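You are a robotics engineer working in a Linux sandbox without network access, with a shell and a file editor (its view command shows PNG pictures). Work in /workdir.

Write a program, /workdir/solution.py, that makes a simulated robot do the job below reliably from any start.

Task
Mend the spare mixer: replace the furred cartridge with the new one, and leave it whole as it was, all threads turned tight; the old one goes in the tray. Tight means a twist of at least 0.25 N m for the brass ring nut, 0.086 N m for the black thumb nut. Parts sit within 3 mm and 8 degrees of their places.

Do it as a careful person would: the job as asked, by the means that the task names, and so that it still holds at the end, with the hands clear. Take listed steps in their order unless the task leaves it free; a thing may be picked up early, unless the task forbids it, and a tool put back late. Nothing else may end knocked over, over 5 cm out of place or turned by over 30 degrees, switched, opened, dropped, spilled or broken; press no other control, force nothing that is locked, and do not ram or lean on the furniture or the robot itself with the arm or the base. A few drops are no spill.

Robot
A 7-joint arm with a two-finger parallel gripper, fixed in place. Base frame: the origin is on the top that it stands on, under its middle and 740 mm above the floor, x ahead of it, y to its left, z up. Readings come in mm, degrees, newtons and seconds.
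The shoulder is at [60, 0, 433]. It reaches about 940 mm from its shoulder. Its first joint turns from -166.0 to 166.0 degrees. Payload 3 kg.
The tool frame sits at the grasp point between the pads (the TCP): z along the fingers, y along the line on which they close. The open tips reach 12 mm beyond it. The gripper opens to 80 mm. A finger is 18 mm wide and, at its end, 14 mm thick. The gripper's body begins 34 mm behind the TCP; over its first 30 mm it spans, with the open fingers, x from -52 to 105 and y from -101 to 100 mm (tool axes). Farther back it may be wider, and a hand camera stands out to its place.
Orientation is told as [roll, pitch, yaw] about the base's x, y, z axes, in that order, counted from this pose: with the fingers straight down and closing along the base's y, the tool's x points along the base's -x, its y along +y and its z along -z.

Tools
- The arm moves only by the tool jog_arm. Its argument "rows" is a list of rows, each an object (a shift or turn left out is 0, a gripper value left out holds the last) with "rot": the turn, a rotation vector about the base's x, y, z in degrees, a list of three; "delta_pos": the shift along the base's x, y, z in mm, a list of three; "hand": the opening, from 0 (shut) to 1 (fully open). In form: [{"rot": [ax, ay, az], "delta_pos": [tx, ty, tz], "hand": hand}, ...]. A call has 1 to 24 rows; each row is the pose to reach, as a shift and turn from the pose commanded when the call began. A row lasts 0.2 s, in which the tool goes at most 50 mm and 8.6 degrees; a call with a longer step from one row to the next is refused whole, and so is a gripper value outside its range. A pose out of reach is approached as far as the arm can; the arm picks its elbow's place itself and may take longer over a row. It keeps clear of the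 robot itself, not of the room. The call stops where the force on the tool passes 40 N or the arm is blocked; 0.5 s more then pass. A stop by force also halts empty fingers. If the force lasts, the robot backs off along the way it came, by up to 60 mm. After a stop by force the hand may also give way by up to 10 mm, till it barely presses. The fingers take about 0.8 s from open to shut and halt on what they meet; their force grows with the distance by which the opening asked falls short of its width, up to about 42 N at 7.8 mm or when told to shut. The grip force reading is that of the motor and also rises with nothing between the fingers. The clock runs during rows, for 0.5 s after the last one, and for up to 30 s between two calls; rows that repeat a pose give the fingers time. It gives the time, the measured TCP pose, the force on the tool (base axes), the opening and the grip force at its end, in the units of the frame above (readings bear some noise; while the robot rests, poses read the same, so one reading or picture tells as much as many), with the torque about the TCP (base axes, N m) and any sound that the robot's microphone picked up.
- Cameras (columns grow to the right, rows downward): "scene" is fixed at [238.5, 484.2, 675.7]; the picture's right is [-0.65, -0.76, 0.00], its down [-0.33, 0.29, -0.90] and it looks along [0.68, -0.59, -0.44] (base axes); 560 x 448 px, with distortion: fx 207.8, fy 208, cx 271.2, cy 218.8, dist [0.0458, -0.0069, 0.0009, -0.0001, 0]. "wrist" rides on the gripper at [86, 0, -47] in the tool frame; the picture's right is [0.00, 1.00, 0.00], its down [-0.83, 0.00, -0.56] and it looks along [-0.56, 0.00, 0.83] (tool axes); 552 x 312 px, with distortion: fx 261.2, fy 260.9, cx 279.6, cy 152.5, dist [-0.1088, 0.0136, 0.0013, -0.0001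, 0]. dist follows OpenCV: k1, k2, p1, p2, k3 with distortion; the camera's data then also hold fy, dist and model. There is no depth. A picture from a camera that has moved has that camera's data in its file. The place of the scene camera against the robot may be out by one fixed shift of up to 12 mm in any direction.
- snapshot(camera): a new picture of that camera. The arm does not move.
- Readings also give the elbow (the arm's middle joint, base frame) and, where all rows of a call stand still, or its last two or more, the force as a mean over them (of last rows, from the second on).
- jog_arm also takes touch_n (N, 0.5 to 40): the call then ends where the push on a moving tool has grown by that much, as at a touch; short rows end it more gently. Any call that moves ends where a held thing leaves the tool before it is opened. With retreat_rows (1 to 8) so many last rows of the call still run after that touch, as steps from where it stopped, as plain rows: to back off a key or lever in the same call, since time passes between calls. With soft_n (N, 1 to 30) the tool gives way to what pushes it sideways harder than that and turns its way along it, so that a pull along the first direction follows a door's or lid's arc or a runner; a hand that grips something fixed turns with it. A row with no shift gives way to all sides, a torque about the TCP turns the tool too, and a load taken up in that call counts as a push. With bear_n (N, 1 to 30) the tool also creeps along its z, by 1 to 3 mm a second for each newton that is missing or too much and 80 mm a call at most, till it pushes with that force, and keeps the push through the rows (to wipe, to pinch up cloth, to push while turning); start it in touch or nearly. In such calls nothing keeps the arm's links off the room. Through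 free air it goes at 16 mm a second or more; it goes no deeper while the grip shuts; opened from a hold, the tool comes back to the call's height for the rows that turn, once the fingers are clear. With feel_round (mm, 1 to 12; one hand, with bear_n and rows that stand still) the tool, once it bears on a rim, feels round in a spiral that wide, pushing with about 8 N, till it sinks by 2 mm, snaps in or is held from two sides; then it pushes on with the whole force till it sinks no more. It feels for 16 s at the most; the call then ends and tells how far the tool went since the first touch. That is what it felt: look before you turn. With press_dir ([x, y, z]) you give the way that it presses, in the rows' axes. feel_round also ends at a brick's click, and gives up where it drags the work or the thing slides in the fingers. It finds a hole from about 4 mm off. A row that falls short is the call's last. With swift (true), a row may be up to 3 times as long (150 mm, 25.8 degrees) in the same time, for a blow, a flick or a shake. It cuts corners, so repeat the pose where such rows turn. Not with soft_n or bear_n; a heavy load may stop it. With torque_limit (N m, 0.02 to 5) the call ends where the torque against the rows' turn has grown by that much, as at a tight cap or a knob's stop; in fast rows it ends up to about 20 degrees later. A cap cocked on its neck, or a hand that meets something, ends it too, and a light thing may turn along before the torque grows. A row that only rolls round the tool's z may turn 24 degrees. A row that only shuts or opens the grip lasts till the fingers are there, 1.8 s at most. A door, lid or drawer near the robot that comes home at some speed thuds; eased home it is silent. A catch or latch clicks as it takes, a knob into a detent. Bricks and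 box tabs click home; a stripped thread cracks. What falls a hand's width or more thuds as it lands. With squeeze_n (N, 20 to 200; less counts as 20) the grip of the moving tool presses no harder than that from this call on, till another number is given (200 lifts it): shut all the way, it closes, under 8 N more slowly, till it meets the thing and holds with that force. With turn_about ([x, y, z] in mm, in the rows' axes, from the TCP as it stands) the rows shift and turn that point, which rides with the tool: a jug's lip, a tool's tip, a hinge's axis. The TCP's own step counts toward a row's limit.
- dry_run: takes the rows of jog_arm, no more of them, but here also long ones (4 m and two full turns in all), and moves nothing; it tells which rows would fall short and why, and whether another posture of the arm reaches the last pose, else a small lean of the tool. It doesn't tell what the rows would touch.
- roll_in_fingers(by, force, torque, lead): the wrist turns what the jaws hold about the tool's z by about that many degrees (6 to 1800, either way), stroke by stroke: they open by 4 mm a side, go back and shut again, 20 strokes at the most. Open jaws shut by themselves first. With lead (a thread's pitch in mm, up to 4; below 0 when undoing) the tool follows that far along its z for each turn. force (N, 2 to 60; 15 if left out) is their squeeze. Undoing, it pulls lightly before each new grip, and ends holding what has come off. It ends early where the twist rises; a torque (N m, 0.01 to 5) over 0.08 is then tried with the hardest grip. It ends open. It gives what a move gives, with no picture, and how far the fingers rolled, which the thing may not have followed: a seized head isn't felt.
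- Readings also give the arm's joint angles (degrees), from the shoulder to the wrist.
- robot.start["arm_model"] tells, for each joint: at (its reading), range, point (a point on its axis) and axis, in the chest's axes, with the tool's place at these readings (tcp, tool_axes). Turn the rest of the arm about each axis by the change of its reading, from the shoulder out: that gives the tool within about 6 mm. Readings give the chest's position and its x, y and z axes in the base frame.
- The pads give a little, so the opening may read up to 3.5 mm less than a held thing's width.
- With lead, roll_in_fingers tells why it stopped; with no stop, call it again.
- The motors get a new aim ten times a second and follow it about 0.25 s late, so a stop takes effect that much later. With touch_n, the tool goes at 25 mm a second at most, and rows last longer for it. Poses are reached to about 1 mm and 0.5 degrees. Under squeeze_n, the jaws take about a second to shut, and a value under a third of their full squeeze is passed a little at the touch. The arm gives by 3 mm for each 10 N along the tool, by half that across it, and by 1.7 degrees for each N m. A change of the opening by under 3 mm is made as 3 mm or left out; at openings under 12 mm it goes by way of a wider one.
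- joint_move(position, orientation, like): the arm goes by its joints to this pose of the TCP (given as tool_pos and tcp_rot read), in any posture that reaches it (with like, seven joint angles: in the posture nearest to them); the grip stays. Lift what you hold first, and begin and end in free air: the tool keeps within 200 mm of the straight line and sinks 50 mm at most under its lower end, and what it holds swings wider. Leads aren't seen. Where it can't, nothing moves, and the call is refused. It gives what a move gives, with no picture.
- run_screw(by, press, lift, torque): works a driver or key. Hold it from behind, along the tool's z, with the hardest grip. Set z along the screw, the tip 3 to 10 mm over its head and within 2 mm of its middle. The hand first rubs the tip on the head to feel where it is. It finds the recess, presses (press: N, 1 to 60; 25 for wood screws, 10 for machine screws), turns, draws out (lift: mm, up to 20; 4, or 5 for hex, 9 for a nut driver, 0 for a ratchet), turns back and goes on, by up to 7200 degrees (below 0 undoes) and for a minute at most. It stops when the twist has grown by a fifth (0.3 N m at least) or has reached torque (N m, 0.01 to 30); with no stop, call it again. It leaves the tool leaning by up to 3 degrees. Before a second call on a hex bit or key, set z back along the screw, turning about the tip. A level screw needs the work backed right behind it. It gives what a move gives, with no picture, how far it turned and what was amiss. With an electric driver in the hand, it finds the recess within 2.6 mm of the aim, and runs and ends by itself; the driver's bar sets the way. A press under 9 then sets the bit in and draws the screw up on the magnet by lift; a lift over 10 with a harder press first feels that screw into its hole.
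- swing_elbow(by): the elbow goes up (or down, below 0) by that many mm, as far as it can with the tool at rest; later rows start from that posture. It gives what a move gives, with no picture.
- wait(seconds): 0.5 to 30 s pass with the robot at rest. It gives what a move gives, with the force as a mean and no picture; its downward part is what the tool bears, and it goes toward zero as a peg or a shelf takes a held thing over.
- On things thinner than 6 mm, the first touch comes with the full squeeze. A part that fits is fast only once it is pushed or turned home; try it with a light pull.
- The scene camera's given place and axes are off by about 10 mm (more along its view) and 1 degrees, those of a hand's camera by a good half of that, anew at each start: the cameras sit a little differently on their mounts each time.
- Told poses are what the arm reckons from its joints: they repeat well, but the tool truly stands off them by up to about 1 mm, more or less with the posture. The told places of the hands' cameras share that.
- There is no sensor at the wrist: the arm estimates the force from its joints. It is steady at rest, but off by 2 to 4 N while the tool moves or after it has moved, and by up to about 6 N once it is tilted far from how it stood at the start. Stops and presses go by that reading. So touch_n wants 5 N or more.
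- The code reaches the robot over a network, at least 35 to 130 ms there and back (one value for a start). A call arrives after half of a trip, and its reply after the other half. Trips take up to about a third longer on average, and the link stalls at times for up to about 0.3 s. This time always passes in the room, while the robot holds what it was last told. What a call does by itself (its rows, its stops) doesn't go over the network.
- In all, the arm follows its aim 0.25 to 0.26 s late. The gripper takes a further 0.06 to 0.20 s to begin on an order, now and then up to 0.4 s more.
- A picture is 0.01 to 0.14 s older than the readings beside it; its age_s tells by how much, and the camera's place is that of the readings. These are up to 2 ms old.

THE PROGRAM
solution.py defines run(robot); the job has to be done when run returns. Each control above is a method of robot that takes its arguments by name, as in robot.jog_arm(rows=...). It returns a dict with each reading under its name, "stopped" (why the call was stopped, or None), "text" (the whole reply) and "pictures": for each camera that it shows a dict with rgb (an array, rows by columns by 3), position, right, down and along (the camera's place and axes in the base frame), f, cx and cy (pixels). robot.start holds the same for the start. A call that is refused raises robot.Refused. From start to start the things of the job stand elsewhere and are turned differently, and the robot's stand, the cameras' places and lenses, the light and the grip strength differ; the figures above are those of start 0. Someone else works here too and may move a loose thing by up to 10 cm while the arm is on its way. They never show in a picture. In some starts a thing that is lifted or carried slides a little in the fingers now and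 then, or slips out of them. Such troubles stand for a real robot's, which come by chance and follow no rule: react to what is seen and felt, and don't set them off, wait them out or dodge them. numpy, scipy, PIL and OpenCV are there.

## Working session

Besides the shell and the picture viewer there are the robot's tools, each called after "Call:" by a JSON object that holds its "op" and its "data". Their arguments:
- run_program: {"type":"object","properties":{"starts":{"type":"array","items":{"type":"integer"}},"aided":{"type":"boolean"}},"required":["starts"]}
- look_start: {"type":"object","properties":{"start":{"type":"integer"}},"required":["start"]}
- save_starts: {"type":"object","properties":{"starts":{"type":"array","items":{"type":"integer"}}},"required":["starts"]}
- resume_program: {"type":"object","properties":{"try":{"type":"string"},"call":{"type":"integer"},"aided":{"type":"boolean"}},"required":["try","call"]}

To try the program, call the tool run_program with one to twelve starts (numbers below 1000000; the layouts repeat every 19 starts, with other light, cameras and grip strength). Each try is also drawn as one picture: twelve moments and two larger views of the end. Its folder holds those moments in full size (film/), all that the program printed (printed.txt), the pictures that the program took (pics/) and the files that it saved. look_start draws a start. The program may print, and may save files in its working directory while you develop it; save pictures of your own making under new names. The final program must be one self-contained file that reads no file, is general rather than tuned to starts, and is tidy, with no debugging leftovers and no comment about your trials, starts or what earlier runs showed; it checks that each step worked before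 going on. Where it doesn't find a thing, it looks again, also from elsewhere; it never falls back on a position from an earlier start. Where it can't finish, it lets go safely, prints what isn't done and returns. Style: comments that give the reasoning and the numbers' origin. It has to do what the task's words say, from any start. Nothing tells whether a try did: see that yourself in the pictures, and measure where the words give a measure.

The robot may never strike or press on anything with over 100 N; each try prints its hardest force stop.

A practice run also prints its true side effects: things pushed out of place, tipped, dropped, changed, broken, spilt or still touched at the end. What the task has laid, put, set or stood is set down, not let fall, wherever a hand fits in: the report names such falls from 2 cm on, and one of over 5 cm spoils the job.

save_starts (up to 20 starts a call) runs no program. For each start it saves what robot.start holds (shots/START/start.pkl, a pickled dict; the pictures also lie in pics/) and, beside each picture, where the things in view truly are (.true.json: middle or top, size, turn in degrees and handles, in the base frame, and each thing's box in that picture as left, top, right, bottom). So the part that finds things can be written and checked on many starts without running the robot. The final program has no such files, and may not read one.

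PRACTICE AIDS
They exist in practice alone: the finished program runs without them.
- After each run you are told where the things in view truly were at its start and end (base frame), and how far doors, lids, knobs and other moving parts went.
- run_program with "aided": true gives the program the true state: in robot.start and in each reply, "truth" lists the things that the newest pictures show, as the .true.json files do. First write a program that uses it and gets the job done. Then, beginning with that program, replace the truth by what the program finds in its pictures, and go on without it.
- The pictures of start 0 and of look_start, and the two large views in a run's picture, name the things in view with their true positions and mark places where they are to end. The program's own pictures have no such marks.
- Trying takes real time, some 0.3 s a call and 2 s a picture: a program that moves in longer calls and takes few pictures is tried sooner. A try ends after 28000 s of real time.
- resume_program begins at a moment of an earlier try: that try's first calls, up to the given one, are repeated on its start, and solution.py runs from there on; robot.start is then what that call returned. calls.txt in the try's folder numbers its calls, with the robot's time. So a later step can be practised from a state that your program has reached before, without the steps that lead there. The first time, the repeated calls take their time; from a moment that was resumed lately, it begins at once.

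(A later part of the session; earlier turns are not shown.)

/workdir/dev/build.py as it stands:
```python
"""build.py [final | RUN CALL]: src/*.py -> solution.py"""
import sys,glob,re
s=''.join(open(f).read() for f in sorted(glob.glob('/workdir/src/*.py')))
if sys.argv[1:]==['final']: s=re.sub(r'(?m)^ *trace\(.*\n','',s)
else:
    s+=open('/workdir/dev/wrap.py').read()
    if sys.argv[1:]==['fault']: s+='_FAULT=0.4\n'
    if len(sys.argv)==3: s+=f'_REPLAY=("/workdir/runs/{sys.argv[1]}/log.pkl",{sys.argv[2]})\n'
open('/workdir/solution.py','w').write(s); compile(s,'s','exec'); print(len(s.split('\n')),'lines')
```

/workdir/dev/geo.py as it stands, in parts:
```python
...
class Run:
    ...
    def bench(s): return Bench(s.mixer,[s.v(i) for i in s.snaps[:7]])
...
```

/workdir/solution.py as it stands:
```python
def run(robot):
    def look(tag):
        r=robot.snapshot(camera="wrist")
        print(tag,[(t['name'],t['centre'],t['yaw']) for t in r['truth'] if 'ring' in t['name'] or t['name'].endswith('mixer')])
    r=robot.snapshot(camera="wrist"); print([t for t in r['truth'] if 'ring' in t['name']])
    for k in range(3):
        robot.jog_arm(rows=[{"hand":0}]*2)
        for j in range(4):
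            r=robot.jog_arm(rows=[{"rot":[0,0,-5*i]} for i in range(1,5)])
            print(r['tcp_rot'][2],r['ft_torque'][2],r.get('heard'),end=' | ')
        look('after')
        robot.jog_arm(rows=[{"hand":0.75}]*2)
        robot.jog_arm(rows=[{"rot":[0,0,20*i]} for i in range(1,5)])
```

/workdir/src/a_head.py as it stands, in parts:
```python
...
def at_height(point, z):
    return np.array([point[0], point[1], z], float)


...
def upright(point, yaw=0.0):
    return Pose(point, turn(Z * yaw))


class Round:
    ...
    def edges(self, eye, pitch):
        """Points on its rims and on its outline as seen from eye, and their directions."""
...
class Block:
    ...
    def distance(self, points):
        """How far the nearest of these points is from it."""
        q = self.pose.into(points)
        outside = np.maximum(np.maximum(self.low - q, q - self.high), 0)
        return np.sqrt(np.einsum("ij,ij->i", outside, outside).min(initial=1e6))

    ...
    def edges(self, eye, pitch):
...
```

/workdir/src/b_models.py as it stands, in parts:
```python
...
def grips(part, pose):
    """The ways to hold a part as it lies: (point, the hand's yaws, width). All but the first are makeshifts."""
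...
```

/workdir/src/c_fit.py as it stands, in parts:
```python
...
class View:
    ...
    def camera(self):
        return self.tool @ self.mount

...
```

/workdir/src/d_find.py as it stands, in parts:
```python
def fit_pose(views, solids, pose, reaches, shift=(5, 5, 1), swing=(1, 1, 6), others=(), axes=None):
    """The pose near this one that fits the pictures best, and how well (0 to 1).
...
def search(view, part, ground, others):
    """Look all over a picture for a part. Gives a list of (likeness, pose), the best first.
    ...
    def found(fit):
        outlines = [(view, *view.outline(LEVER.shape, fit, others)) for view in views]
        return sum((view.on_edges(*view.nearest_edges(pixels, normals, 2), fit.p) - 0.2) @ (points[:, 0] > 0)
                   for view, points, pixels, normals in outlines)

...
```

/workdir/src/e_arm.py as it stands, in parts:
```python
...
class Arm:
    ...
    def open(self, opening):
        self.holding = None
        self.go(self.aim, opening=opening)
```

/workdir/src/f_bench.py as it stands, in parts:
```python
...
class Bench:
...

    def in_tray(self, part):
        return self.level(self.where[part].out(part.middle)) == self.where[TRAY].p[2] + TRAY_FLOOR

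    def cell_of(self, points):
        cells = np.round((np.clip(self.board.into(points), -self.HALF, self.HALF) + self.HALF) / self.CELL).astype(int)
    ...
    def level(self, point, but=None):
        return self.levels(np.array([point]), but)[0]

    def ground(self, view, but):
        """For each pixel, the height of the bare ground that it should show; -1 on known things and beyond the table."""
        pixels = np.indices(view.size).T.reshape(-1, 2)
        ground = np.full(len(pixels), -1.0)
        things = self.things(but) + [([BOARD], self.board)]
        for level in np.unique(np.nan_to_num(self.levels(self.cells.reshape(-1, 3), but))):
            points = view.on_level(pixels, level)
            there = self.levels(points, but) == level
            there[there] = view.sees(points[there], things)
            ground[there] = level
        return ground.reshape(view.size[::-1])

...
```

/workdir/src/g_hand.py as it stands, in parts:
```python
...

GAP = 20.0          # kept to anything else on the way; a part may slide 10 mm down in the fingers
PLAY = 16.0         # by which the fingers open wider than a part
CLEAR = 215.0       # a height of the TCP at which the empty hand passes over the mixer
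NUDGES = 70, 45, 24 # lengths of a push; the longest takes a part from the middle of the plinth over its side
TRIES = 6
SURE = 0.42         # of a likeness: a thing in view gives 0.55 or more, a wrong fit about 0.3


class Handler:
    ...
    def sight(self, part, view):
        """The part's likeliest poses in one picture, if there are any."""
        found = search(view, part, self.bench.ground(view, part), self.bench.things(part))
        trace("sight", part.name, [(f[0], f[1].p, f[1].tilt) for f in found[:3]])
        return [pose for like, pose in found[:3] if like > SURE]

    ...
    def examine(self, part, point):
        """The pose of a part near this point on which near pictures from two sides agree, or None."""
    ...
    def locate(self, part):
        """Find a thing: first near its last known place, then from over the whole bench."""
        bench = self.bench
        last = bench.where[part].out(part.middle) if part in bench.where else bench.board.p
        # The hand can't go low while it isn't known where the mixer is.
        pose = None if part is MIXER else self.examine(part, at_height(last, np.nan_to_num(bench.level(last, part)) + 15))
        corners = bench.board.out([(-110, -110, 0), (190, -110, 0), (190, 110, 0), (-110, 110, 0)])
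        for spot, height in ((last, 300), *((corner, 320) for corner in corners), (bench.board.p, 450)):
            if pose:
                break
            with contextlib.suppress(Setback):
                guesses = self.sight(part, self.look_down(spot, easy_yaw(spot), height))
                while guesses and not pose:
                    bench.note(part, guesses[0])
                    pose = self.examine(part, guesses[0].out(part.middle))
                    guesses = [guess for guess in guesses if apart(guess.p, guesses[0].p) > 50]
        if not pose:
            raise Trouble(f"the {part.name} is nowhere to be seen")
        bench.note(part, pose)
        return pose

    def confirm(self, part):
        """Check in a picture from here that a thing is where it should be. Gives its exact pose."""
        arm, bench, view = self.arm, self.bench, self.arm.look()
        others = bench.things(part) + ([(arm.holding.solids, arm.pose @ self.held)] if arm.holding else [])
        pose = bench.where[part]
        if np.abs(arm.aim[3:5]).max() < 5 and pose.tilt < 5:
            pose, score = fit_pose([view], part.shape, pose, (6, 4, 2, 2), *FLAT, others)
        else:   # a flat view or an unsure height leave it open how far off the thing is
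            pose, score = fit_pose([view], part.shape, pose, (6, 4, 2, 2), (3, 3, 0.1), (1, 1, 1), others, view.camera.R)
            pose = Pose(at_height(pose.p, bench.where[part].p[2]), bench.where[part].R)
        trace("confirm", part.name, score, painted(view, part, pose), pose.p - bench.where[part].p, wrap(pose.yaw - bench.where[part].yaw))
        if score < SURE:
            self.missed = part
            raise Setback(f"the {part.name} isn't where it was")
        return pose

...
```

```bash
cd /workdir && sed -n 271,520p src/g_hand.py
```

```text
        arm.barred.append(aim)
        raise Setback("the hand was stopped on its way")

    # ---- taking up and putting down

    def yaw_to_fit(self, held):
        """The hand's yaw over the mixer that turns a part held like this the mixer's way."""
        mixer = self.bench.mixer
        return easiest(mixer.yaw - (Pose(R=DOWN) @ held).yaw, mixer.p)

    def ready(self, part, aim):
        """Whether a part that is taken at this aim can go onto the mixer without a new grip."""
        pose = self.bench.where[part]
        wound = self.yaw_to_fit(pose_of(aim).inverse() @ pose) - easy_yaw(self.bench.mixer.p)
        return (pose.tilt < 3 and not aim[3:5].any() and abs(wound) < 150
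                and np.linalg.norm(aim[:3] - pose.out(Z * part.grip)) < 2)

    def grasp_options(self, part, point, yaws, width):
        """(cost, aim) for the ways to get one of a part's grips. The hand may swing about the line on which it closes."""
        bench, pose = self.bench, self.bench.where[part]
        obstacles, own = bench.obstacles(part), pose.out(part.points)
        # However it swings, the tips go no deeper than with a straight hand, and not to the ground.
        floor = max(own[:, 2].min() + 1.5, (point[2] - 12) * (pose.tilt < 45))
        fingers = [Block(*np.sort([(-9, side * (width / 2 + 3), -30), (9, side * (width / 2 + 20), 12)], axis=0))
                   for side in (-1, 1)]
        for yaw, swing in itertools.product(yaws, range(-45, 64, 3)):
            aim = aim_at(point, easiest(yaw, point), swing * towards(yaw + 90))
            aim = raised(aim, max(0, floor - pose_of(aim).out([(-9, 0, 12), (9, 0, 12)])[:, 2].min()))
            ledge = max(0, 1 - bench.under_fingers(aim, width + PLAY))      # like the board's edge
            aim = raised(aim, ledge)
            if ledge > 11 or bench.under_hand(aim) < 2.5:
                continue
            tool, gap = pose_of(aim), bench.gap(aim, obstacles, width + PLAY)
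            if gap > 2 and all(block.distance(tool.into(own)) > 0 for block in (*fingers, HAND[0])):
                tilt, _ = self.righting(part, tool.inverse() @ pose)
                wound = abs(aim[5] - easy_yaw(point) + 20)
                yield (2 * tilt + 0.3 * abs(swing) + 0.02 * wound - 25 * self.ready(part, aim)
                       + 5 * ledge - 2 * min(gap, 12), aim)

    def gets_to(self, aim, opening, obstacles):
        """Whether the hand can come down to an aim, wide open till it is near."""
        way = ((aim, opening), (backed(aim, 25), opening), (backed(aim, 55), WIDE), (raised(backed(aim, 55), 40), WIDE))
        return all(self.bench.room(stop, obstacles, width) > 2 for stop, width in way) and self.reaches(aim)

    def grasp(self, part):
        """The best aim for taking a part as it lies and its width there, or None.

        Next to something else it may be taken with the side of the pads, 5 mm off their middle.
        """
        obstacles = self.bench.obstacles(part)
        for (point, yaws, width), off in itertools.product(grips(part, self.bench.where[part]), (0, 5)):
            point = point + off * towards(heading(point - obstacles[cdist([point], obstacles).argmin()]))
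            for _, aim in sorted(self.grasp_options(part, point, yaws, width), key=first):
                if self.gets_to(aim, width + PLAY, obstacles):
                    return aim, width
        return None

    def nudge(self, part):
        """The first and last aim of the best push with one open finger that gets a part more room, or None."""
        bench, pose = self.bench, self.bench.where[part]
        obstacles, bulk, middle = bench.obstacles(part), pose.out(part.bulk), pose.out(part.middle)
        hands = list(itertools.product((0, -0.6, 0.6), range(0, 360, 45), (-32, -20, 0, 20, 33, 45), (-1, 1)))
        options = []
        for bearing, length in itertools.product(bench.mixer.yaw + np.arange(0, 360, 15), NUDGES):
            push = length * towards(bearing)
            if bench.inland(middle + push) >= min(50, bench.inland(middle)) and not bench.blocks(part, push):
                freedom = cdist([(middle + push)[:2]], obstacles[:, :2]).min() + length
                options += [(10 * abs(hand[0]) + hand[1] % 90 + abs(hand[2]) / 3 - freedom, push, *hand) for hand in hands]
        for _, push, aside, angle, swing, side in sorted(options, key=first):
            track = upright(at_height(middle, bulk[:, 2].min() + 4 + abs(swing) / 10), heading(push))
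            tip = track.out([track.into(bulk)[:, 0].min() - 14, aside * part.radius, 0])
            aim = aim_at(tip, easiest(track.yaw + angle, tip), swing * towards(track.yaw + angle + 90))
            aim[:3] -= pose_of(aim).R @ [0, side * (WIDE / 2 + 7), 12]
            way = np.linspace(aim, aim + aim_at(push, 0), 6)
            if (all(bench.room(stop, obstacles, WIDE) > 1.5 and bench.under_fingers(stop, WIDE) > 1.5 for stop in way)
                    and self.gets_to(aim, WIDE, bench.obstacles()) and self.reaches(way[-1])):
                return aim, way[-1]
        return None

    def get_at(self, part):
        """The best grasp of a part, which is first pushed to where there is one."""
        for _ in range(TRIES):
            if grasp := self.grasp(part):
                return grasp
            if not (push := self.nudge(part)):
                break
            trace("nudge", part.name, push[0], push[1])
            self.travel(backed(push[0], 55), WIDE)
            if self.arm.feel(push[0], step=4) < 3:
                self.arm.feel(push[1], step=4)
            else:
                self.arm.barred.append(push[0])
            self.arm.go(backed(self.arm.aim, 55), step=15)
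            self.locate(part)
        raise Trouble(f"the hand can't get at the {part.name}")

    @staticmethod
    def righting(part, held):
        """The least tilt with which a part held like this can be put down, and the hand's swing for it."""
        swings = np.arange(-72, 73, 2)
        ups = (turn(np.outer(swings, Y)) @ DOWN)[:, 2].T
        tilts = np.degrees(np.arccos(np.clip(held.R[:, 2] @ ups, -1, 1)))
        clear = (HAND_CORNERS @ ups).min(0) > (held.out(part.points) @ ups).min(0) + 4
        # What can't be stood up at once is laid squarely on its side; else it may rock back over.
        costs = np.where((tilts > 55) & (part is not LEVER), 90 + np.abs(tilts - 90), tilts)
        return min(zip(costs[clear], swings[clear]), key=lambda option: option[0] + abs(option[1]) / 5)

    def close_on(self, part, aim, width):
        """Go the last bit to an aim, stopping at any touch, and shut the fingers on the part."""
        arm = self.arm
        arm.settle(arm.aim)
        if arm.feel(aim, step=4, force=8) > 2.5:
            raise Setback(f"the fingers met something over the {part.name}")
        arm.shut(part, width)
        trace("grip", part.name, arm.opening, arm.at - aim)
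        self.held = arm.pose.inverse() @ self.bench.where[part]
        self.held.p[1] -= self.held.out(part.middle)[1]     # the fingers centre it

    def pick(self, part):
        """Take up a loose part, keeping it in view on the way down."""
        arm, bench = self.arm, self.bench
        aim, width = self.get_at(part)
        trace("pick", part.name, aim, width)
        self.travel(backed(aim, 55), WIDE)
        for distance, opening in ((40, WIDE), (30, width + PLAY)):
            shift = self.confirm(part) @ bench.where[part].inverse()
            bench.note(part, shift @ bench.where[part])
            aim = aim_of(shift @ pose_of(aim), aim[5])
            arm.go(backed(aim, distance), opening=opening)
        try:
            self.close_on(part, aim, width)
        except Setback:
            arm.barred.append(aim)
            raise
        if not arm.go(backed(arm.aim, 40), step=10):
            raise Setback(f"the {part.name} is caught on something")

    def free_spots(self):
        """(cost, spot) for parking a part: near the mixer, yet with room all round for the hand and for rolling."""
        bench, found = self.bench, []
        spots = bench.board.out([(x, y, 0) for x in range(-235, 320, 15) for y in range(-180, 241, 15)])
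        for spot, level, inland in zip(spots, bench.levels(spots), bench.inland(spots)):
            way, reach = apart(spot, bench.mixer.p), apart(spot, SHOULDER)
            cramped = np.maximum(0, [130 - inland, 160 - STAND[0].distance([spot]), 170 - way, abs(reach - 510) - 140]).sum()
            if level in (0, BOARD_TOP) and 310 < reach < 720:
                found.append((way / 10 + cramped / 3, at_height(spot, level)))
        return found

    def set_down_aim(self, spots, margin, tips):
        """The aim that stands the held part on the best of these (cost, spot) that leaves room.

        The ground has to be even for margin round its foot. tips are angles by which the
        hand may lean outward to reach farther.
        """
        bench, part, width = self.bench, self.arm.holding, self.arm.width
        obstacles, load = bench.obstacles(part), self.load()
        tilt, swing = self.righting(part, self.held)
        # A lever that lands on its tip will lie down backward from there.
        margin, lead = (45, 55) if self.nose_down(aim_at((0, 0, 0), 0, swing * Y)) else (margin, 0)
        rim = circle(part.radius + margin)
        spots = [(cost, spot) for cost, spot in spots if np.all(bench.levels(spot + rim) == spot[2])]
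        yaws = [(abs(angle) / 10, self.yaw_to_fit(self.held) + angle) for angle in range(-180, 180, 30)]
        options = [(cost + turned + abs(wrap(yaw - easy_yaw(spot) + 20)) / 30 + 2 * tip, spot, yaw, tip)
                   for cost, spot in spots for turned, yaw in yaws for tip in tips]
        best, aim = np.inf, None
        for cost, spot, yaw, tip in sorted(options, key=first):
            if cost > best:
                break
            lean = swing * towards(yaw + 90) - tip * towards(heading(spot - SHOULDER) + 90)
            attitude = pose_of(aim_at(spot, yaw, lean)).R @ self.held.R
            rest = part.resting(attitude, spot + lead * at_height(attitude[:, 2], 0))
            option = aim_of(rest @ self.held.inverse(), easy_yaw(spot))
            near = pose_of(option).into(obstacles[np.abs(obstacles - spot).max(1) < 150])
            gap = min(bench.gap(option, obstacles, width + PLAY),
                      *(block.distance(near) * 8 / margin for block in load))
            cost += 2 * max(0, GAP - gap)
            if cost < best and swing:       # the next grip will be straight, or lean the other way if it still lies
                again = aim_at(option[:3], option[5], -0.3 * option[3:5] * (tilt > 45))
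                cost += 40 * (not self.gets_to(again, WIDE, obstacles))
            if (cost < best and gap > 6 and bench.under_hand(option) > 3 and bench.under_fingers(option, WIDE) > -2
                    and self.reaches(option) and not self.arm.joints.awkward(option)
                    and all(bench.gap(raised(option, by), obstacles, width, load) > 6 for by in range(30, 160, 25))):
                best, aim = cost, option
        if aim is None:
            raise Trouble(f"there is no room to put the {part.name} down")
        trace("put", part.name, aim, best)
        return aim

    def nose_down(self, aim):
        """Whether the hand holds the lever, and so that at this aim it would land on its tip."""
        return self.arm.holding is LEVER and (pose_of(aim) @ self.held).R[2, 0] < -0.3

    def lay_flat(self):
        """Roll the lever down over its tip, on which it has landed. It turns in the fingers as they straighten."""
        arm, start = self.arm, self.arm.aim
        pose = arm.pose @ self.held
        tip = min(pose.out(LEVER.points), key=lambda point: point[2])
        hinge = np.cross(pose.R[:, 2], Z)
        hinge *= pose.tilt / np.linalg.norm(hinge)
        arc = [aim_at(tip + turn(hinge * share) @ (start[:3] - tip) - Z, start[5], start[3:5] * max(0, 1 - 2 * share))
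               for share in np.linspace(0, 1, 30)]
        arm.follow([stop for stop in arc if stop[2] > tip[2] + 24])
        arm.go(aim_at(at_height(arm.aim, tip[2] + 13), start[5]), step=2)
        self.held = arm.pose.inverse() @ LEVER.resting(turn(hinge) @ pose.R, at_height(arm.aim, tip[2]))

    def put_down(self, spots, margin=8, tips=(0,), into=None):
        """Stand the held part on one of these spots, going by touch for the last bit, and let go."""
        arm, bench, part = self.arm, self.bench, self.arm.holding
        for _ in range(2):
            aim = self.set_down_aim(spots, margin, tips)
            self.travel(raised(aim, 45))
            if self.check_hold():
                break
        if into and apart(self.confirm(into).p, bench.where[into].p) > 2 * margin:
            self.missed = into
            raise Setback(f"the {into.name} has been moved")
        arm.feel(raised(aim, -2), step=2, force=6)
        if self.nose_down(aim):
            self.lay_flat()
        pose = arm.pose @ self.held
        middle = pose.out(part.middle)
        attitude = turn(Z * pose.yaw) if pose.tilt < 20 else pose.R
        bench.note(part, part.resting(attitude, at_height(middle, bench.level(middle))))
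        trace("down", part.name, arm.at - aim, arm.force[2], bench.where[part].p)
        if abs(self.held.R[1, 2]) > 0.8:        # held by its ends, it is still on its side
            self.tip_over(part)
        self.let_go()
        arm.open(WIDE)

    def tip_over(self, part):
        """Open the fingers and, with one of them against its upper edge, tip the part over onto its foot."""
        arm, pose = self.arm, self.bench.where[part]
        arm.open(WIDE)
        arm.go(aim_at(pose.out(part.middle) + Z * (part.radius / 2 + 12), arm.aim[5]), step=5)
        arm.go(arm.aim - aim_at(at_height(pose.R[:, 2], 0) * (WIDE / 2 + 5), 0), step=4, touch_n=8)

    def let_go(self):
        """Open the fingers and draw them off what they held."""
        arm, self.held = self.arm, None
        arm.open(max(arm.opening, arm.width + PLAY))
        arm.go(backed(arm.aim, 50), step=15)
```

```bash
cd /workdir && cat src/c_fit.py src/d_find.py
```

```text
# -------------------------------------------------------------------- seeing

class View:
    """One picture. For the hand camera, mount is its pose in the tool frame.

    grey is the colour that a grey thing as light as the board has in it; till the board
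    has been seen, that of warm room light is taken.
    """

    def __init__(self, picture, tool=None, mount=None, opening=0.0, grey=None):
        self.grey = np.array([86.0, 78, 70]) if grey is None else grey
        self.rgb = picture["rgb"].astype(np.float32)
        self.soft = cv2.GaussianBlur(self.rgb, (0, 0), 0.7)
        self.size = np.array(self.rgb.shape[1::-1])
        self.focal = np.array([picture["f"], picture.get("fy", picture["f"])])
        self.middle = np.array([picture["cx"], picture["cy"]])
        self.dist = np.array(picture.get("dist", np.zeros(5)), float)
        told = Pose(picture["position"], Rotation.from_matrix(
            np.c_[picture["right"], picture["down"], picture["along"]]).as_matrix())
        self.tool = tool or Pose()
        self.mount = mount or self.tool.inverse() @ told
        self.fingers = finger_solids(opening) if tool else []
        self.bare = np.ones(self.rgb.shape[:2], np.float32)     # 0 where known things show

    @property
    def camera(self):
        return self.tool @ self.mount

    def project(self, points, camera=None):
        q = (camera or self.camera).into(points)
        depth = np.maximum(q[..., 2], 1.0)
        x, y = np.clip(q[..., 0] / depth, -3, 3), np.clip(q[..., 1] / depth, -3, 3)
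        k1, k2, p1, p2, k3 = self.dist
        rr = np.minimum(x * x + y * y, 4.0)      # the lens polynomial folds back far outside
        gain = 1 + rr * (k1 + rr * (k2 + rr * k3))
        u = x * gain + 2 * p1 * x * y + p2 * (rr + 2 * x * x)
        v = y * gain + p1 * (rr + 2 * y * y) + 2 * p2 * x * y
        return np.stack([u, v], -1) * self.focal + self.middle

    def on_level(self, pixels, z):
        """Where the rays through these pixels meet the level z."""
        lens = np.array([[self.focal[0], 0, self.middle[0]],
                         [0, self.focal[1], self.middle[1]], [0, 0, 1]])
        flat = cv2.undistortPointsIter(np.array(pixels, float).reshape(-1, 1, 2), lens, self.dist,
                                       None, None, (cv2.TERM_CRITERIA_COUNT, 30, 0))[:, 0]
        camera = self.camera
        rays = np.c_[flat, np.ones(len(flat))] @ camera.R.T
        return camera.p + rays * ((z - camera.p[2]) / np.minimum(rays[:, 2:], -1e-3))

    def frames(self, pixels, border=3):
        return np.all((pixels >= border) & (pixels <= self.size - 1 - border), axis=-1)

    def sample(self, pixels, image=None):
        image = self.soft if image is None else image
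        where = [pixels[..., 1], pixels[..., 0]]
        return np.stack([ndimage.map_coordinates(layer, where, order=1, mode="nearest")
                         for layer in np.atleast_3d(image).transpose(2, 0, 1)], -1)

    def paint(self, name, where=...):
        """How much each pixel has this colour, 0 to 1. Logs of colour ratios don't change with shade."""
        tone = np.log((self.soft[where] + 4) / self.grey)
        light = tone[..., 1]
        red, blue = tone[..., 0] - light, tone[..., 2] - light
        # The ramps lie between the measured (red, blue) of look-alikes: board (-0.25, 0.27),
        # new cartridge (-0.5, 0.5, less in glare), wood (0.2, -0.2), brass (0.2, -1), tray
        # and lug (0.9, 0), fur (0.07, -0.18), plinth (-0.05, 0.07), chrome and black (0, 0).
        plain = (np.abs(blue - red), 0.28, 0.14)
        ramps = {
            "blue": [(blue - red, 0.2, 0.32)],
            "deep blue": [(blue - red, 0.57, 0.75)],
            "wood": [(red - blue, 0.15, 0.25), (np.abs(red + blue), 0.4, 0.25)],
            "brass": [(red + blue, -0.25, -0.5)],
            "red": [(red + blue, 0.15, 0.45), (red, 0.15, 0.35)],
            "fur": [(red + blue, -0.03, -0.09), (red - blue, 0.5, 0.35), (red - blue, 0.05, 0.15)],
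            "slate": [(np.abs(blue - red - 0.12), 0.16, 0.08), (light, 0.5, 0.25)],
            "paper": [plain, (light, 0.35, 0.55)],
            "chrome": [plain, (light, -0.2, 0.1)],
            "black": [plain, (light, 0.7, -0.5)],       # its top shines
        }[name]
        paint = np.prod([np.clip((value - none) / (full - none), 0, 1) for value, none, full in ramps],
                        axis=0, dtype=np.float32)
        return np.maximum(paint, self.paint("blue", where) / 5) if name == "deep blue" else paint

    def sees(self, points, things=()):
        """Which points are in the picture and not behind a finger or one of the (solids, pose)."""
        seen = self.frames(self.project(points))
        rays = self.camera.p - points
        points = points + rays / np.linalg.norm(rays, axis=-1, keepdims=True)       # 1 mm off their own surface
        for solids, pose in [(self.fingers, self.tool), *things]:
            local, eye = pose.into(points[seen]), pose.into(self.camera.p)
            seen[seen] = ~np.any([solid.hides(local, eye) for solid in solids], axis=0)
        return seen

    def shows(self, points, paint):
        """Which points are in sight and have this paint."""
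        return self.sees(points) & (self.sample(self.project(points), paint)[..., 0] > 0.5)

    def outline(self, solids, pose, others=(), pixels_apart=3.0):
        """A thing's visible edges: points in its own frame, their pixels, and normals there."""
        eye = pose.into(self.camera.p)
        points, ways = [], []
        for solid in solids:
            far = np.linalg.norm(solid.edges(eye, 1e3)[0].mean(0) - eye)
            found = solid.edges(eye, pixels_apart * far / self.focal[0])
            points.append(found[0])
            ways.append(found[1])
        points, ways = np.vstack(points), np.vstack(ways)
        seen = self.sees(pose.out(points), [(solids, pose), *others])
        points, ways = points[seen], ways[seen]
        pixels = self.project(pose.out(points))
        along = self.project(pose.out(points + 0.1 * ways)) - pixels
        along /= np.linalg.norm(along, axis=1, keepdims=True) + 1e-12
        return points, pixels, along[:, ::-1] * (1, -1)

    def nearest_edges(self, pixels, normals, reach):
        """How far along each normal the best colour step lies, and a weight of 0 to 1 for it."""
        steps = np.arange(-reach - 1, reach + 1.25, 0.5)
        line = pixels[:, None] + normals[:, None] * steps[:, None]
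        side = normals[:, None, ::-1] * (1, -1)
        colours = (self.sample(line - side) + self.sample(line) + self.sample(line + side)) / 3
        slope = np.linalg.norm(colours[:, 3:] - colours[:, :-3], axis=-1) / 1.5
        steps = (steps[3:] + steps[:-3]) / 2
        inner = slope[:, 1:-1]
        peaks = (inner >= slope[:, :-2]) & (inner >= slope[:, 2:])
        # A near edge counts for more than a strong one: reflections on chrome are strong too.
        merit = peaks * inner / (inner + 8) * np.exp(-(steps[1:-1] / reach) ** 2)
        rows, best = np.arange(len(pixels)), merit.argmax(1) + 1
        a, b, c = slope[rows, best - 1], slope[rows, best], slope[rows, best + 1]
        offsets = steps[best] + 0.25 * np.clip((a - c) / np.minimum(a - 2 * b + c, -1e-6), -1, 1)
        # Grain alone gives slopes of up to about 2 grey levels a pixel.
        return offsets, np.clip((b - 2) / 5, 0, 1) * (merit.max(1) > 0)

    def on_edges(self, offsets, weights, point):
        """Which offsets count as hits. Real edges are rounded, which puts them up to 0.6 mm off the model's."""
        slack = max(0.8, 0.6 * self.focal[0] / np.linalg.norm(self.camera.p - point))
        return np.minimum(1, 2 * weights) * (np.abs(offsets) < slack)


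def fit_edges(views, solids, place, spread, reaches, others=(), mount=None):
    """Fit a model's edges to the pictures.

    place(x) gives the model's pose for the unknowns x, which start at 0 and are
    expected within spread; mount(x), if given, the camera's. reaches are the search
    widths in pixels, round by round. Gives x and the share of the model's visible
    edges that then lie on an edge of the pictures.
    """
    spread = np.array(spread, float)
    x = np.zeros(len(spread))

    def misses(x, matches):
        pose = place(x)
        return np.concatenate([
            np.sum((view.project(pose.out(points), mount and view.tool @ mount(x)) - found) * normals, 1)
            for view, points, found, normals in matches])

    for reach in reaches:
        matches, weights = [], []
        for view in views:
            if mount:
                view.mount = mount(x)
            points, pixels, normals = view.outline(solids, place(x), others)
            offsets, weight = view.nearest_edges(pixels, normals, reach)
            matches.append((view, points, pixels + normals * offsets[:, None], normals))
            weights.append(weight)
        weights = np.concatenate(weights)
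        if len(weights) < 12:
            return x, 0.0
        miss = misses(x, matches)
        slopes = np.stack([(misses(x + step, matches) - miss) / 0.01
                           for step in 0.01 * np.eye(len(x))], 1)
        change = np.zeros(len(x))
        for scale in np.geomspace(reach, max(0.4, reach / 5), 6):
            trust = weights / (1 + ((miss + slopes @ change) / scale) ** 2) ** 2
            change = -np.linalg.solve(slopes.T @ (slopes * trust[:, None]) + np.diag(spread ** -2),
                                      slopes.T @ (trust * miss) + x / spread ** 2)
        x = x + change
    return x, float(np.mean(views[-1].on_edges(miss + slopes @ change, weights, place(x).p)))


def fit_pose(views, solids, pose, reaches, shift=(5, 5, 1), swing=(1, 1, 6), others=(), axes=None):
    """The pose near this one that fits the pictures best, and how well (0 to 1).

    shift and swing tell how far it may be off along and about the axes (the base's if none).
    """
    axes = np.eye(3) if axes is None else axes

    def place(x):
        return Pose(pose.p + axes @ x[:3], turn(axes @ x[3:]) @ pose.R)

    x, score = fit_edges(views, solids, place, [*shift, *swing], reaches, others)
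    return place(x), score


FLAT = (3, 3, 0.001), (0.001, 0.001, 4)     # shift and swing of a thing that stays on the ground


def level_grid(middle, half, cell, z):
    """Points on a level, as [row along y, column along x]."""
    steps = np.arange(-half, half + 1, cell)
    x, y = np.meshgrid(middle[0] + steps, middle[1] + steps)
    return np.stack([x, y, np.full(x.shape, float(z))], -1)


def find_oblong(grid, votes, size):
    """The middle and long way of the oblong with most votes inside and fewest round it. None if there's none."""
    near = level_grid((0, 0), 360, apart(grid[0, 0], grid[0, 1]), 0)
    best, found = 0.2, None
    for yaw in range(0, 180, 2):
        outside = np.max(np.abs(upright((0, 0, 0), yaw).into(near)[..., :2]) - np.divide(size, 2), -1)
        shape = np.select([outside < 0, outside < 40], [1, -0.5]) / np.sum(outside < 0)
        match = cv2.filter2D(np.float32(votes), -1, np.float32(shape), borderType=cv2.BORDER_CONSTANT)
        if match.max() > best:
            best = match.max()
            found = upright(grid.reshape(-1, 3)[match.argmax()], heading(grid[0, 1] - grid[0, 0]) + yaw)
    return found


def find_board(views):
    """The board's middle and long way, roughly. What isn't blue may only be hidden, so it counts for less."""
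    grid = level_grid(SHOULDER, 1000, 8, BOARD_TOP)
    votes = sum(view.sees(grid) * np.where(view.shows(grid, view.paint("blue")), 1, -0.3) for view in views)
    return find_oblong(grid, votes, (BOARD.high - BOARD.low)[:2])


def board_grey(view, board):
    """View.grey for this camera and light, from the colour of the board."""
    pixels = view.project(board.out([(x, y, 0) for x in range(-250, 251, 10) for y in range(-80, 81, 10)]))
    colours = view.sample(pixels)[view.sample(pixels, view.paint("blue"))[:, 0] > 0.5]
    return (np.median(colours, 0) + 4) / np.exp([-0.25, 0, 0.27])


def calibrate(views, mixer, solids, reaches, hiding=()):
    """Fit the mixer's pose and the camera's mount (which is left in the views) together.

    The camera sits up to 15 mm off its told place. As the hand turns, that error
    turns with it and the mixer's doesn't, so views from all round tell them apart.
    """
    mount = views[0].mount

    def place(x):
        return upright(mixer.p + [x[0], x[1], 0], mixer.yaw + x[2])

    def remount(x):
        return Pose(mount.p + x[3:6], turn(x[6:]) @ mount.R)

    x, score = fit_edges(views, solids, place, (10, 10, 2, 7, 7, 7, 0.7, 0.7, 0.7), reaches,
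                         [(hiding, mixer)], remount)
    for view in views:
        view.mount = remount(x)
    return place(x), score


def find_mixer(views, board):
    """The mixer's pose and the fit's score, from views all round and the board's rough place.

    The board's long, lone edges come first, since they are found from far off. They
    leave open at which end the spout is; the mixer's own edges tell that.
    """
    middle = Pose((BOARD.low + BOARD.high) / 2 * X + BOARD_TOP * Z)
    mixer, _ = calibrate(views, board @ middle.inverse(), [BOARD], (24, 16, 10, 6, 3), WHOLE)
    ends = [mixer @ middle @ upright((0, 0, 0), yaw) @ middle.inverse() for yaw in (0, 180)]
    scores = [fit_pose(views, WHOLE[1:], end, (4, 3, 2), (3, 3, 3), (0.1, 0.1, 0.1))[1] for end in ends]
    return calibrate(views, ends[np.argmax(scores)], [BOARD] + WHOLE, (6, 4, 3, 2, 2))


def attitudes(part):
    """The ways in which a part can lie or lean on something, each turned every way."""
    def all_round(attitude):
        return [turn(Z * yaw) @ attitude for yaw in range(0, 360, 10 if part.span > 1.5 * part.radius else 20)]

    if part in (TRAY, MIXER):
        return [all_round(np.eye(3))]
    if part is LEVER:
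        return [all_round(turn(X * roll) @ turn(Y * dip))
                for roll, dip in ((0, 0), (0, 20), (180, 5), (90, -10), (-90, -10), (30, 0), (-30, 0))]
    if LUG in part.solids:
        return [[np.eye(3)], *(all_round(turn(Y * -tilt)) for tilt in (65, 90, 110))]
    return [[np.eye(3)], [turn(X * 180)], *(all_round(turn(Y * -tilt)) for tilt in (35, 90, 140))]


def painted(view, part, pose):
    """How far the part's bulk has its colour, 0 to 1. Mirroring sides and bores may leave only a third of it."""
    pixels = view.project(pose.out(part.bulk))
    inside = np.zeros(view.rgb.shape[:2], np.uint8)
    cv2.fillConvexPoly(inside, cv2.convexHull(pixels.round().astype(np.int32)), 1)
    return min(1, share(view.paint(part.colour, inside > 0), view.bare[inside > 0]) / 0.3)


def share(values, counting):
    """The mean of the values that count; less if fewer than half of them do."""
    return float(values @ counting / max(counting.sum(), len(counting) / 2, 12))


def likeness(view, part, pose, others):
    """How sure it is, by its edges and colour, that the part is there."""
    _, pixels, normals = view.outline(part.shape, pose, others)
    hits = view.on_edges(*view.nearest_edges(pixels, normals, 2), pose.p)
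    return share(hits, view.sample(pixels, view.bare)[:, 0]) * painted(view, part, pose)


def sunk_in(part, pose, others):
    """Whether a part at this pose would be well inside the mixer or the tray. Lighter things may have given way."""
    points = pose.out(part.bulk[::4])
    return np.mean(sum(solid.holds(place.into(points)) for solids, place in others for solid in solids
                       if solids in (MIXER.solids, TRAY.solids))) > 0.1


def search(view, part, ground, others):
    """Look all over a picture for a part. Gives a list of (likeness, pose), the best first.

    ground is the height of the bare ground that each pixel should show, or -1. Patches of
    the part's colour on it are tried with each way in which the part can lie.
    """
    view.bare = np.float32((ground >= 0) & (ndimage.morphological_gradient(ground, 7) == 0))
    far = np.linalg.norm(view.on_level([view.middle], BOARD_TOP)[0] - view.camera.p)
    size = part.radius * view.focal[0] / far
    paint = view.paint(part.colour) * view.bare
    blobs = cv2.GaussianBlur(paint, (0, 0), 0.6 * size) - 0.7 * cv2.GaussianBlur(paint, (0, 0), 1.8 * size)
    rows, columns = np.nonzero((blobs == ndimage.maximum_filter(blobs, int(2 * size))) & (blobs > 0.08))

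    smooth = cv2.GaussianBlur(view.rgb, (0, 0), max(0.8, size / 20))
    slope = np.stack(np.gradient(smooth, axis=(1, 0)), -1) * view.bare[..., None, None]
    steps = np.unique(np.linspace(-size, size, 19).round())
    shifts = np.stack(np.meshgrid(steps, steps), -1).reshape(-1, 1, 2)
    reaches = (max(2, round(size / 6)), 2, 2)

    def laid(attitude, pixel, level):
        rise = part.resting(attitude, np.zeros(3)).out(part.middle)[2]
        return part.resting(attitude, at_height(view.on_level([pixel], level + rise)[0], level))

    def slid(attitude, patch, level):
        """The best few of the outline's shifts round the patch: edges should run along it, not across."""
        _, pixels, normals = view.outline(part.shape, laid(attitude, patch, level), pixels_apart=max(3, size / 4))
        if len(pixels) < 8:
            return []
        column, row = np.clip((pixels + shifts).round().astype(int), 0, view.size - 1).T
        across, along = (np.linalg.norm(np.einsum("psck,pk->psc", slope[row, column], way), axis=-1)
                         for way in (normals, normals[:, ::-1] * (1, -1)))
        merit = np.mean(np.maximum(across - along, 0) / (across + 4), 0)
        peaks = merit == ndimage.maximum_filter(merit.reshape(len(steps), -1), 3).ravel()
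        return [(merit[i], attitude, patch + shifts[i, 0]) for i in np.flatnonzero(peaks)]

    found = []
    for patch in np.c_[columns, rows][np.argsort(-blobs[rows, columns])][:6]:
        column, row = np.clip(patch + circle(1.5 * size)[:, :2], 0, view.size - 1).astype(int).T
        for level, way in itertools.product(set(ground[row, column]) - {-1}, attitudes(part)):
            guesses = [guess for attitude in way for guess in slid(attitude, patch, level)]
            fits = [fit_pose([view], part.shape, laid(attitude, pixel, level), reaches, (5, 5, 3), (2, 2, 6), others)
                    for _, attitude, pixel in sorted(guesses, key=first, reverse=True)[:3]]
            found += [(likeness(view, part, pose, others), pose) for pose, _ in sorted(fits, key=second)[-1:]
                      if not sunk_in(part, pose, others)]
        if any(like > 0.7 for like, _ in found):        # no wrong fit gets that far
            break
    return sorted(found, key=first, reverse=True)


def best_near(views, part, pose, others):
    """The best fit from starts round a pose. Fits can stick a few mm off, along the longest edges."""
    return max((fit_pose(views, part.shape, Pose(np.multiply(way, part.radius / 4)) @ pose, (6, 4, 2, 2),
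                         (3, 3, 3), (4, 4, 6), others) for way in itertools.product((0, -1, 1), repeat=3)), key=second)


def best_attitude(views, part, pose, others):
    """With the part's middle known, try all the ways in which it can lie there."""
    def merit(fit):
        """In doubt it is upright. But from below, the ring nut shows only faint edges, brass on brass."""
        found, score = fit
        favour = 0.03 * (found.tilt < 9) + 0.13 * (part is RING_NUT and found.tilt > 120)
        return score + favour - sunk_in(part, found, others)

    middle = pose.out(part.middle)
    guesses = [pose] + [Pose(middle - attitude @ part.middle, attitude) for way in attitudes(part) for attitude in way]
    fits = [fit_pose(views, part.shape, guess, (4, 2), (2, 2, 2), (3, 3, 6), others) for guess in guesses]
    return max((fit_pose(views, part.shape, guess, (4, 3, 2, 2), (3, 3, 3), (5, 5, 6), others)
                for guess, _ in sorted(fits, key=second)[-8:]), key=merit)[0]


def turn_to_handle(views, pose, others):
    """The lever's pose that finds most of the handle's edges. The hub fits just as well with the handle out of sight."""
    def found(fit):
        outlines = [(view, *view.outline(LEVER.shape, fit, others)) for view in views]
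        return sum((view.on_edges(*view.nearest_edges(pixels, normals, 2), fit.p) - 0.2) @ (points[:, 0] > 0)
                   for view, points, pixels, normals in outlines)

    return max((fit_pose(views, LEVER.shape, pose @ upright((0, 0, 0), spin), (8, 5, 3, 2), (1, 1, 1), (3, 3, 3), others)[0]
                for spin in range(0, 360, 6)), key=found)


def turn_to_hole(views, pose, others):
    """The thumb nut's pose with the dark hole in its foot, or None if no picture shows one of its ends."""
    ends, votes = [pose, pose @ Pose(2 * THUMB_NUT.middle, turn(X * 180))], [0, 0]
    for view, (i, end) in itertools.product(views, enumerate(ends)):
        eye = end.into(view.camera.p)
        facing = -eye[2] / np.linalg.norm(eye)
        if facing > 0.3 and view.sees(end.out(circle(6)), others).all():
            hole, face = (np.median(view.sample(view.project(end.out(circle(r)))).sum(1)) for r in (1, 4.5))
            votes[i] += facing * np.clip(0.85 - hole / face, -0.1, 0.2)     # the hole is darker by a quarter or more
            trace("hole", i, facing, 1 - hole / face)
    return ends[np.argmax(votes)] if any(votes) else None


def turn_to_lug(views, pose):
    """A cartridge's pose with x through its red lug, or None if no picture shows that."""
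    spins = np.arange(0, 360, 3)
    spots = pose.out([19.5 * towards(spin) + z * Z for spin in spins for z in (24, 27, 30)])
    red = sum(view.sample(view.project(spots), view.paint("red"))[:, 0] * view.sees(spots, [(CARTRIDGE, pose)])
              for view in views).reshape(len(spins), -1).mean(1)
    red = ndimage.gaussian_filter1d(red, 2, mode="wrap") - ndimage.uniform_filter1d(red, 20, mode="wrap")
    return pose @ upright((0, 0, 0), spins[red.argmax()]) if red.max() > 0.25 else None
```

```bash
cd /workdir && cat > dev/lint.py <<'E'
import ast,re,collections
s=open('/workdir/solution.py').read(); t=ast.parse(s)
for i,l in enumerate(s.split('\n'),1):
    if len(l)>120: print('long',i,len(l),l.strip()[:70])
    if l!=l.rstrip(): print('trail',i)
    if re.search(r'\S #',l): print('spacing',i,l)
uses=collections.Counter()
for n in ast.walk(t):
    if isinstance(n,ast.Name) and isinstance(n.ctx,ast.Load): uses[n.id]+=1
    if isinstance(n,ast.Attribute) and isinstance(n.ctx,ast.Load): uses[n.attr]+=1
for n in ast.walk(t):
    if isinstance(n,(ast.FunctionDef,ast.ClassDef)) and not uses[n.name] and not n.name.startswith('__'): print('unused def',n.name)
    if isinstance(n,ast.Attribute) and isinstance(n.ctx,ast.Store) and not uses[n.attr]: print('unused attr',n.attr)
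    if isinstance(n,(ast.Import,ast.ImportFrom)):
        for a in n.names:
            if not uses[a.asname or a.name]: print('unused import',a.name)
    if isinstance(n,ast.FunctionDef):
        loads={m.id for m in ast.walk(n) if isinstance(m,ast.Name) and isinstance(m.ctx,ast.Load)}
        st={m.id for m in ast.walk(n) if isinstance(m,ast.Name) and isinstance(m.ctx,ast.Store)}|{a.arg for a in n.args.args}
        for v in st-loads-{'_','self'}: print('unused local',n.name,v)
for n in t.body:
    if isinstance(n,ast.Assign):
        for m in ast.walk(n):
            if isinstance(m,ast.Name) and isinstance(m.ctx,ast.Store) and not uses[m.id]: print('unused global',m.id)
import builtins
defined={m.id for m in ast.walk(t) if isinstance(m,ast.Name) and isinstance(m.ctx,ast.Store)}|{m.name for m in ast.walk(t) if isinstance(m,(ast.FunctionDef,ast.ClassDef,ast.ExceptHandler))}|{m.arg for m in ast.walk(t) if isinstance(m,ast.arg)}|{a.asname or a.name for m in ast.walk(t) if isinstance(m,(ast.Import,ast.ImportFrom)) for a in m.names}|set(dir(builtins))
print('undefined',{m.id for m in ast.walk(t) if isinstance(m,ast.Name)}-defined)
E
python dev/build.py final && python dev/lint.py
```

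```text
1960 lines
long 688 121 """The lever's pose that finds most of the handle's edges. The hub fit
long 694 124 return max((fit_pose(views, LEVER.shape, pose @ upright((0, 0, 0), spi
long 1047 121 """For each pixel, the height of the bare ground that it should show; 
spacing 1126 NUDGES = 70, 45, 24 # lengths of a push; the longest takes a part from the middle of the plinth over its side
long 1264 122 pose = None if part is MIXER else self.examine(part, at_height(last, n
long 1288 121 pose, score = fit_pose([view], part.shape, pose, (6, 4, 2, 2), (3, 3, 
long 1401 122 """(cost, aim) for the ways to get one of a part's grips. The hand may
long 1450 123 options += [(10 * abs(hand[0]) + hand[1] % 90 + abs(hand[2]) / 3 - fre
long 1523 125 cramped = np.maximum(0, [130 - inland, 160 - STAND[0].distance([spot])
unused def run
unused local edges eye
unused def in_tray
undefined set()
```

```bash
cd /workdir && python - <<'E'
import sys; sys.path.insert(0,'/workdir/dev'); from ed import ed
ed('d','''"""The lever's pose that finds most of the handle's edges. The hub fits just as well with the handle out of sight."""''',
 '''"""The lever's pose that finds most of the handle's edges. The hub alone fits however it is turned."""''',
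 '''    return max((fit_pose(views, LEVER.shape, pose @ upright((0, 0, 0), spin), (8, 5, 3, 2), (1, 1, 1), (3, 3, 3), others)[0]
                for spin in range(0, 360, 6)), key=found)''',
 '''    guesses = [pose @ upright((0, 0, 0), spin) for spin in range(0, 360, 6)]
    return max((fit_pose(views, LEVER.shape, guess, (8, 5, 3, 2), (1, 1, 1), (3, 3, 3), others)[0]
                for guess in guesses), key=found)''')
ed('f','''"""For each pixel, the height of the bare ground that it should show; -1 on known things and beyond the table."""''',
 '''"""The height of the bare ground that each pixel should show; -1 on known things and beyond the table."""''',
 '''    def in_tray(self, part):
        return self.level(self.where[part].out(part.middle)) == self.where[TRAY].p[2] + TRAY_FLOOR

''','')
ed('g','''GAP = 20.0          # kept to anything else on the way; a part may slide 10 mm down in the fingers
PLAY = 16.0         # by which the fingers open wider than a part
CLEAR = 215.0       # a height of the TCP at which the empty hand passes over the mixer
NUDGES = 70, 45, 24 # lengths of a push; the longest takes a part from the middle of the plinth over its side
TRIES = 6
SURE = 0.42         # of a likeness: a thing in view gives 0.55 or more, a wrong fit about 0.3
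''','''GAP = 20.0              # kept to anything else on the way; a part may slide 10 mm down in the fingers
PLAY = 16.0             # by which the fingers open wider than a part
CLEAR = 215.0           # a height of the TCP at which the empty hand passes over the mixer
NUDGES = 70, 45, 24     # lengths of a push; the longest takes a part from the middle of the plinth over its side
SURE = 0.42             # of a likeness: a thing in view gives 0.55 or more, a wrong fit about 0.3
TRIES = 6
''',
'''        # The hand can't go low while it isn't known where the mixer is.
        pose = None if part is MIXER else self.examine(part, at_height(last, np.nan_to_num(bench.level(last, part)) + 15))
''','''        last = at_height(last, np.nan_to_num(bench.level(last, part)) + 15)
        # The hand can't go low while it isn't known where the mixer is.
        pose = None if part is MIXER else self.examine(part, last)
''',
'''            pose, score = fit_pose([view], part.shape, pose, (6, 4, 2, 2), (3, 3, 0.1), (1, 1, 1), others, view.camera.R)
''','''            pose, score = fit_pose([view], part.shape, pose, (6, 4, 2, 2), (3, 3, 0.1), (1, 1, 1), others,
                                   axes=view.camera.R)
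''',
'''"""(cost, aim) for the ways to get one of a part's grips. The hand may swing about the line on which it closes."""''',
'''"""(cost, aim) for the ways to get one grip. The hand may swing about the line on which it closes."""''',
'''                options += [(10 * abs(hand[0]) + hand[1] % 90 + abs(hand[2]) / 3 - freedom, push, *hand) for hand in hands]
''','''                options += [(10 * abs(aside) + angle % 90 + abs(swing) / 3 - freedom, push, aside, angle, swing, side)
                            for aside, angle, swing, side in hands]
''',
'''            cramped = np.maximum(0, [130 - inland, 160 - STAND[0].distance([spot]), 170 - way, abs(reach - 510) - 140]).sum()
            if level in (0, BOARD_TOP) and 310 < reach < 720:
                found.append((way / 10 + cramped / 3, at_height(spot, level)))
''','''            lacks = [130 - inland, 160 - STAND[0].distance([spot]), 170 - way, abs(reach - 510) - 140]
            if level in (0, BOARD_TOP) and 310 < reach < 720:
                found.append((way / 10 + np.maximum(0, lacks).sum() / 3, at_height(spot, level)))
''')
E
python dev/build.py final && python dev/lint.py && python dev/build.py && cp -r src old/src_027
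```

```text
1961 lines
unused def run
unused local edges eye
undefined set()
2037 lines
```

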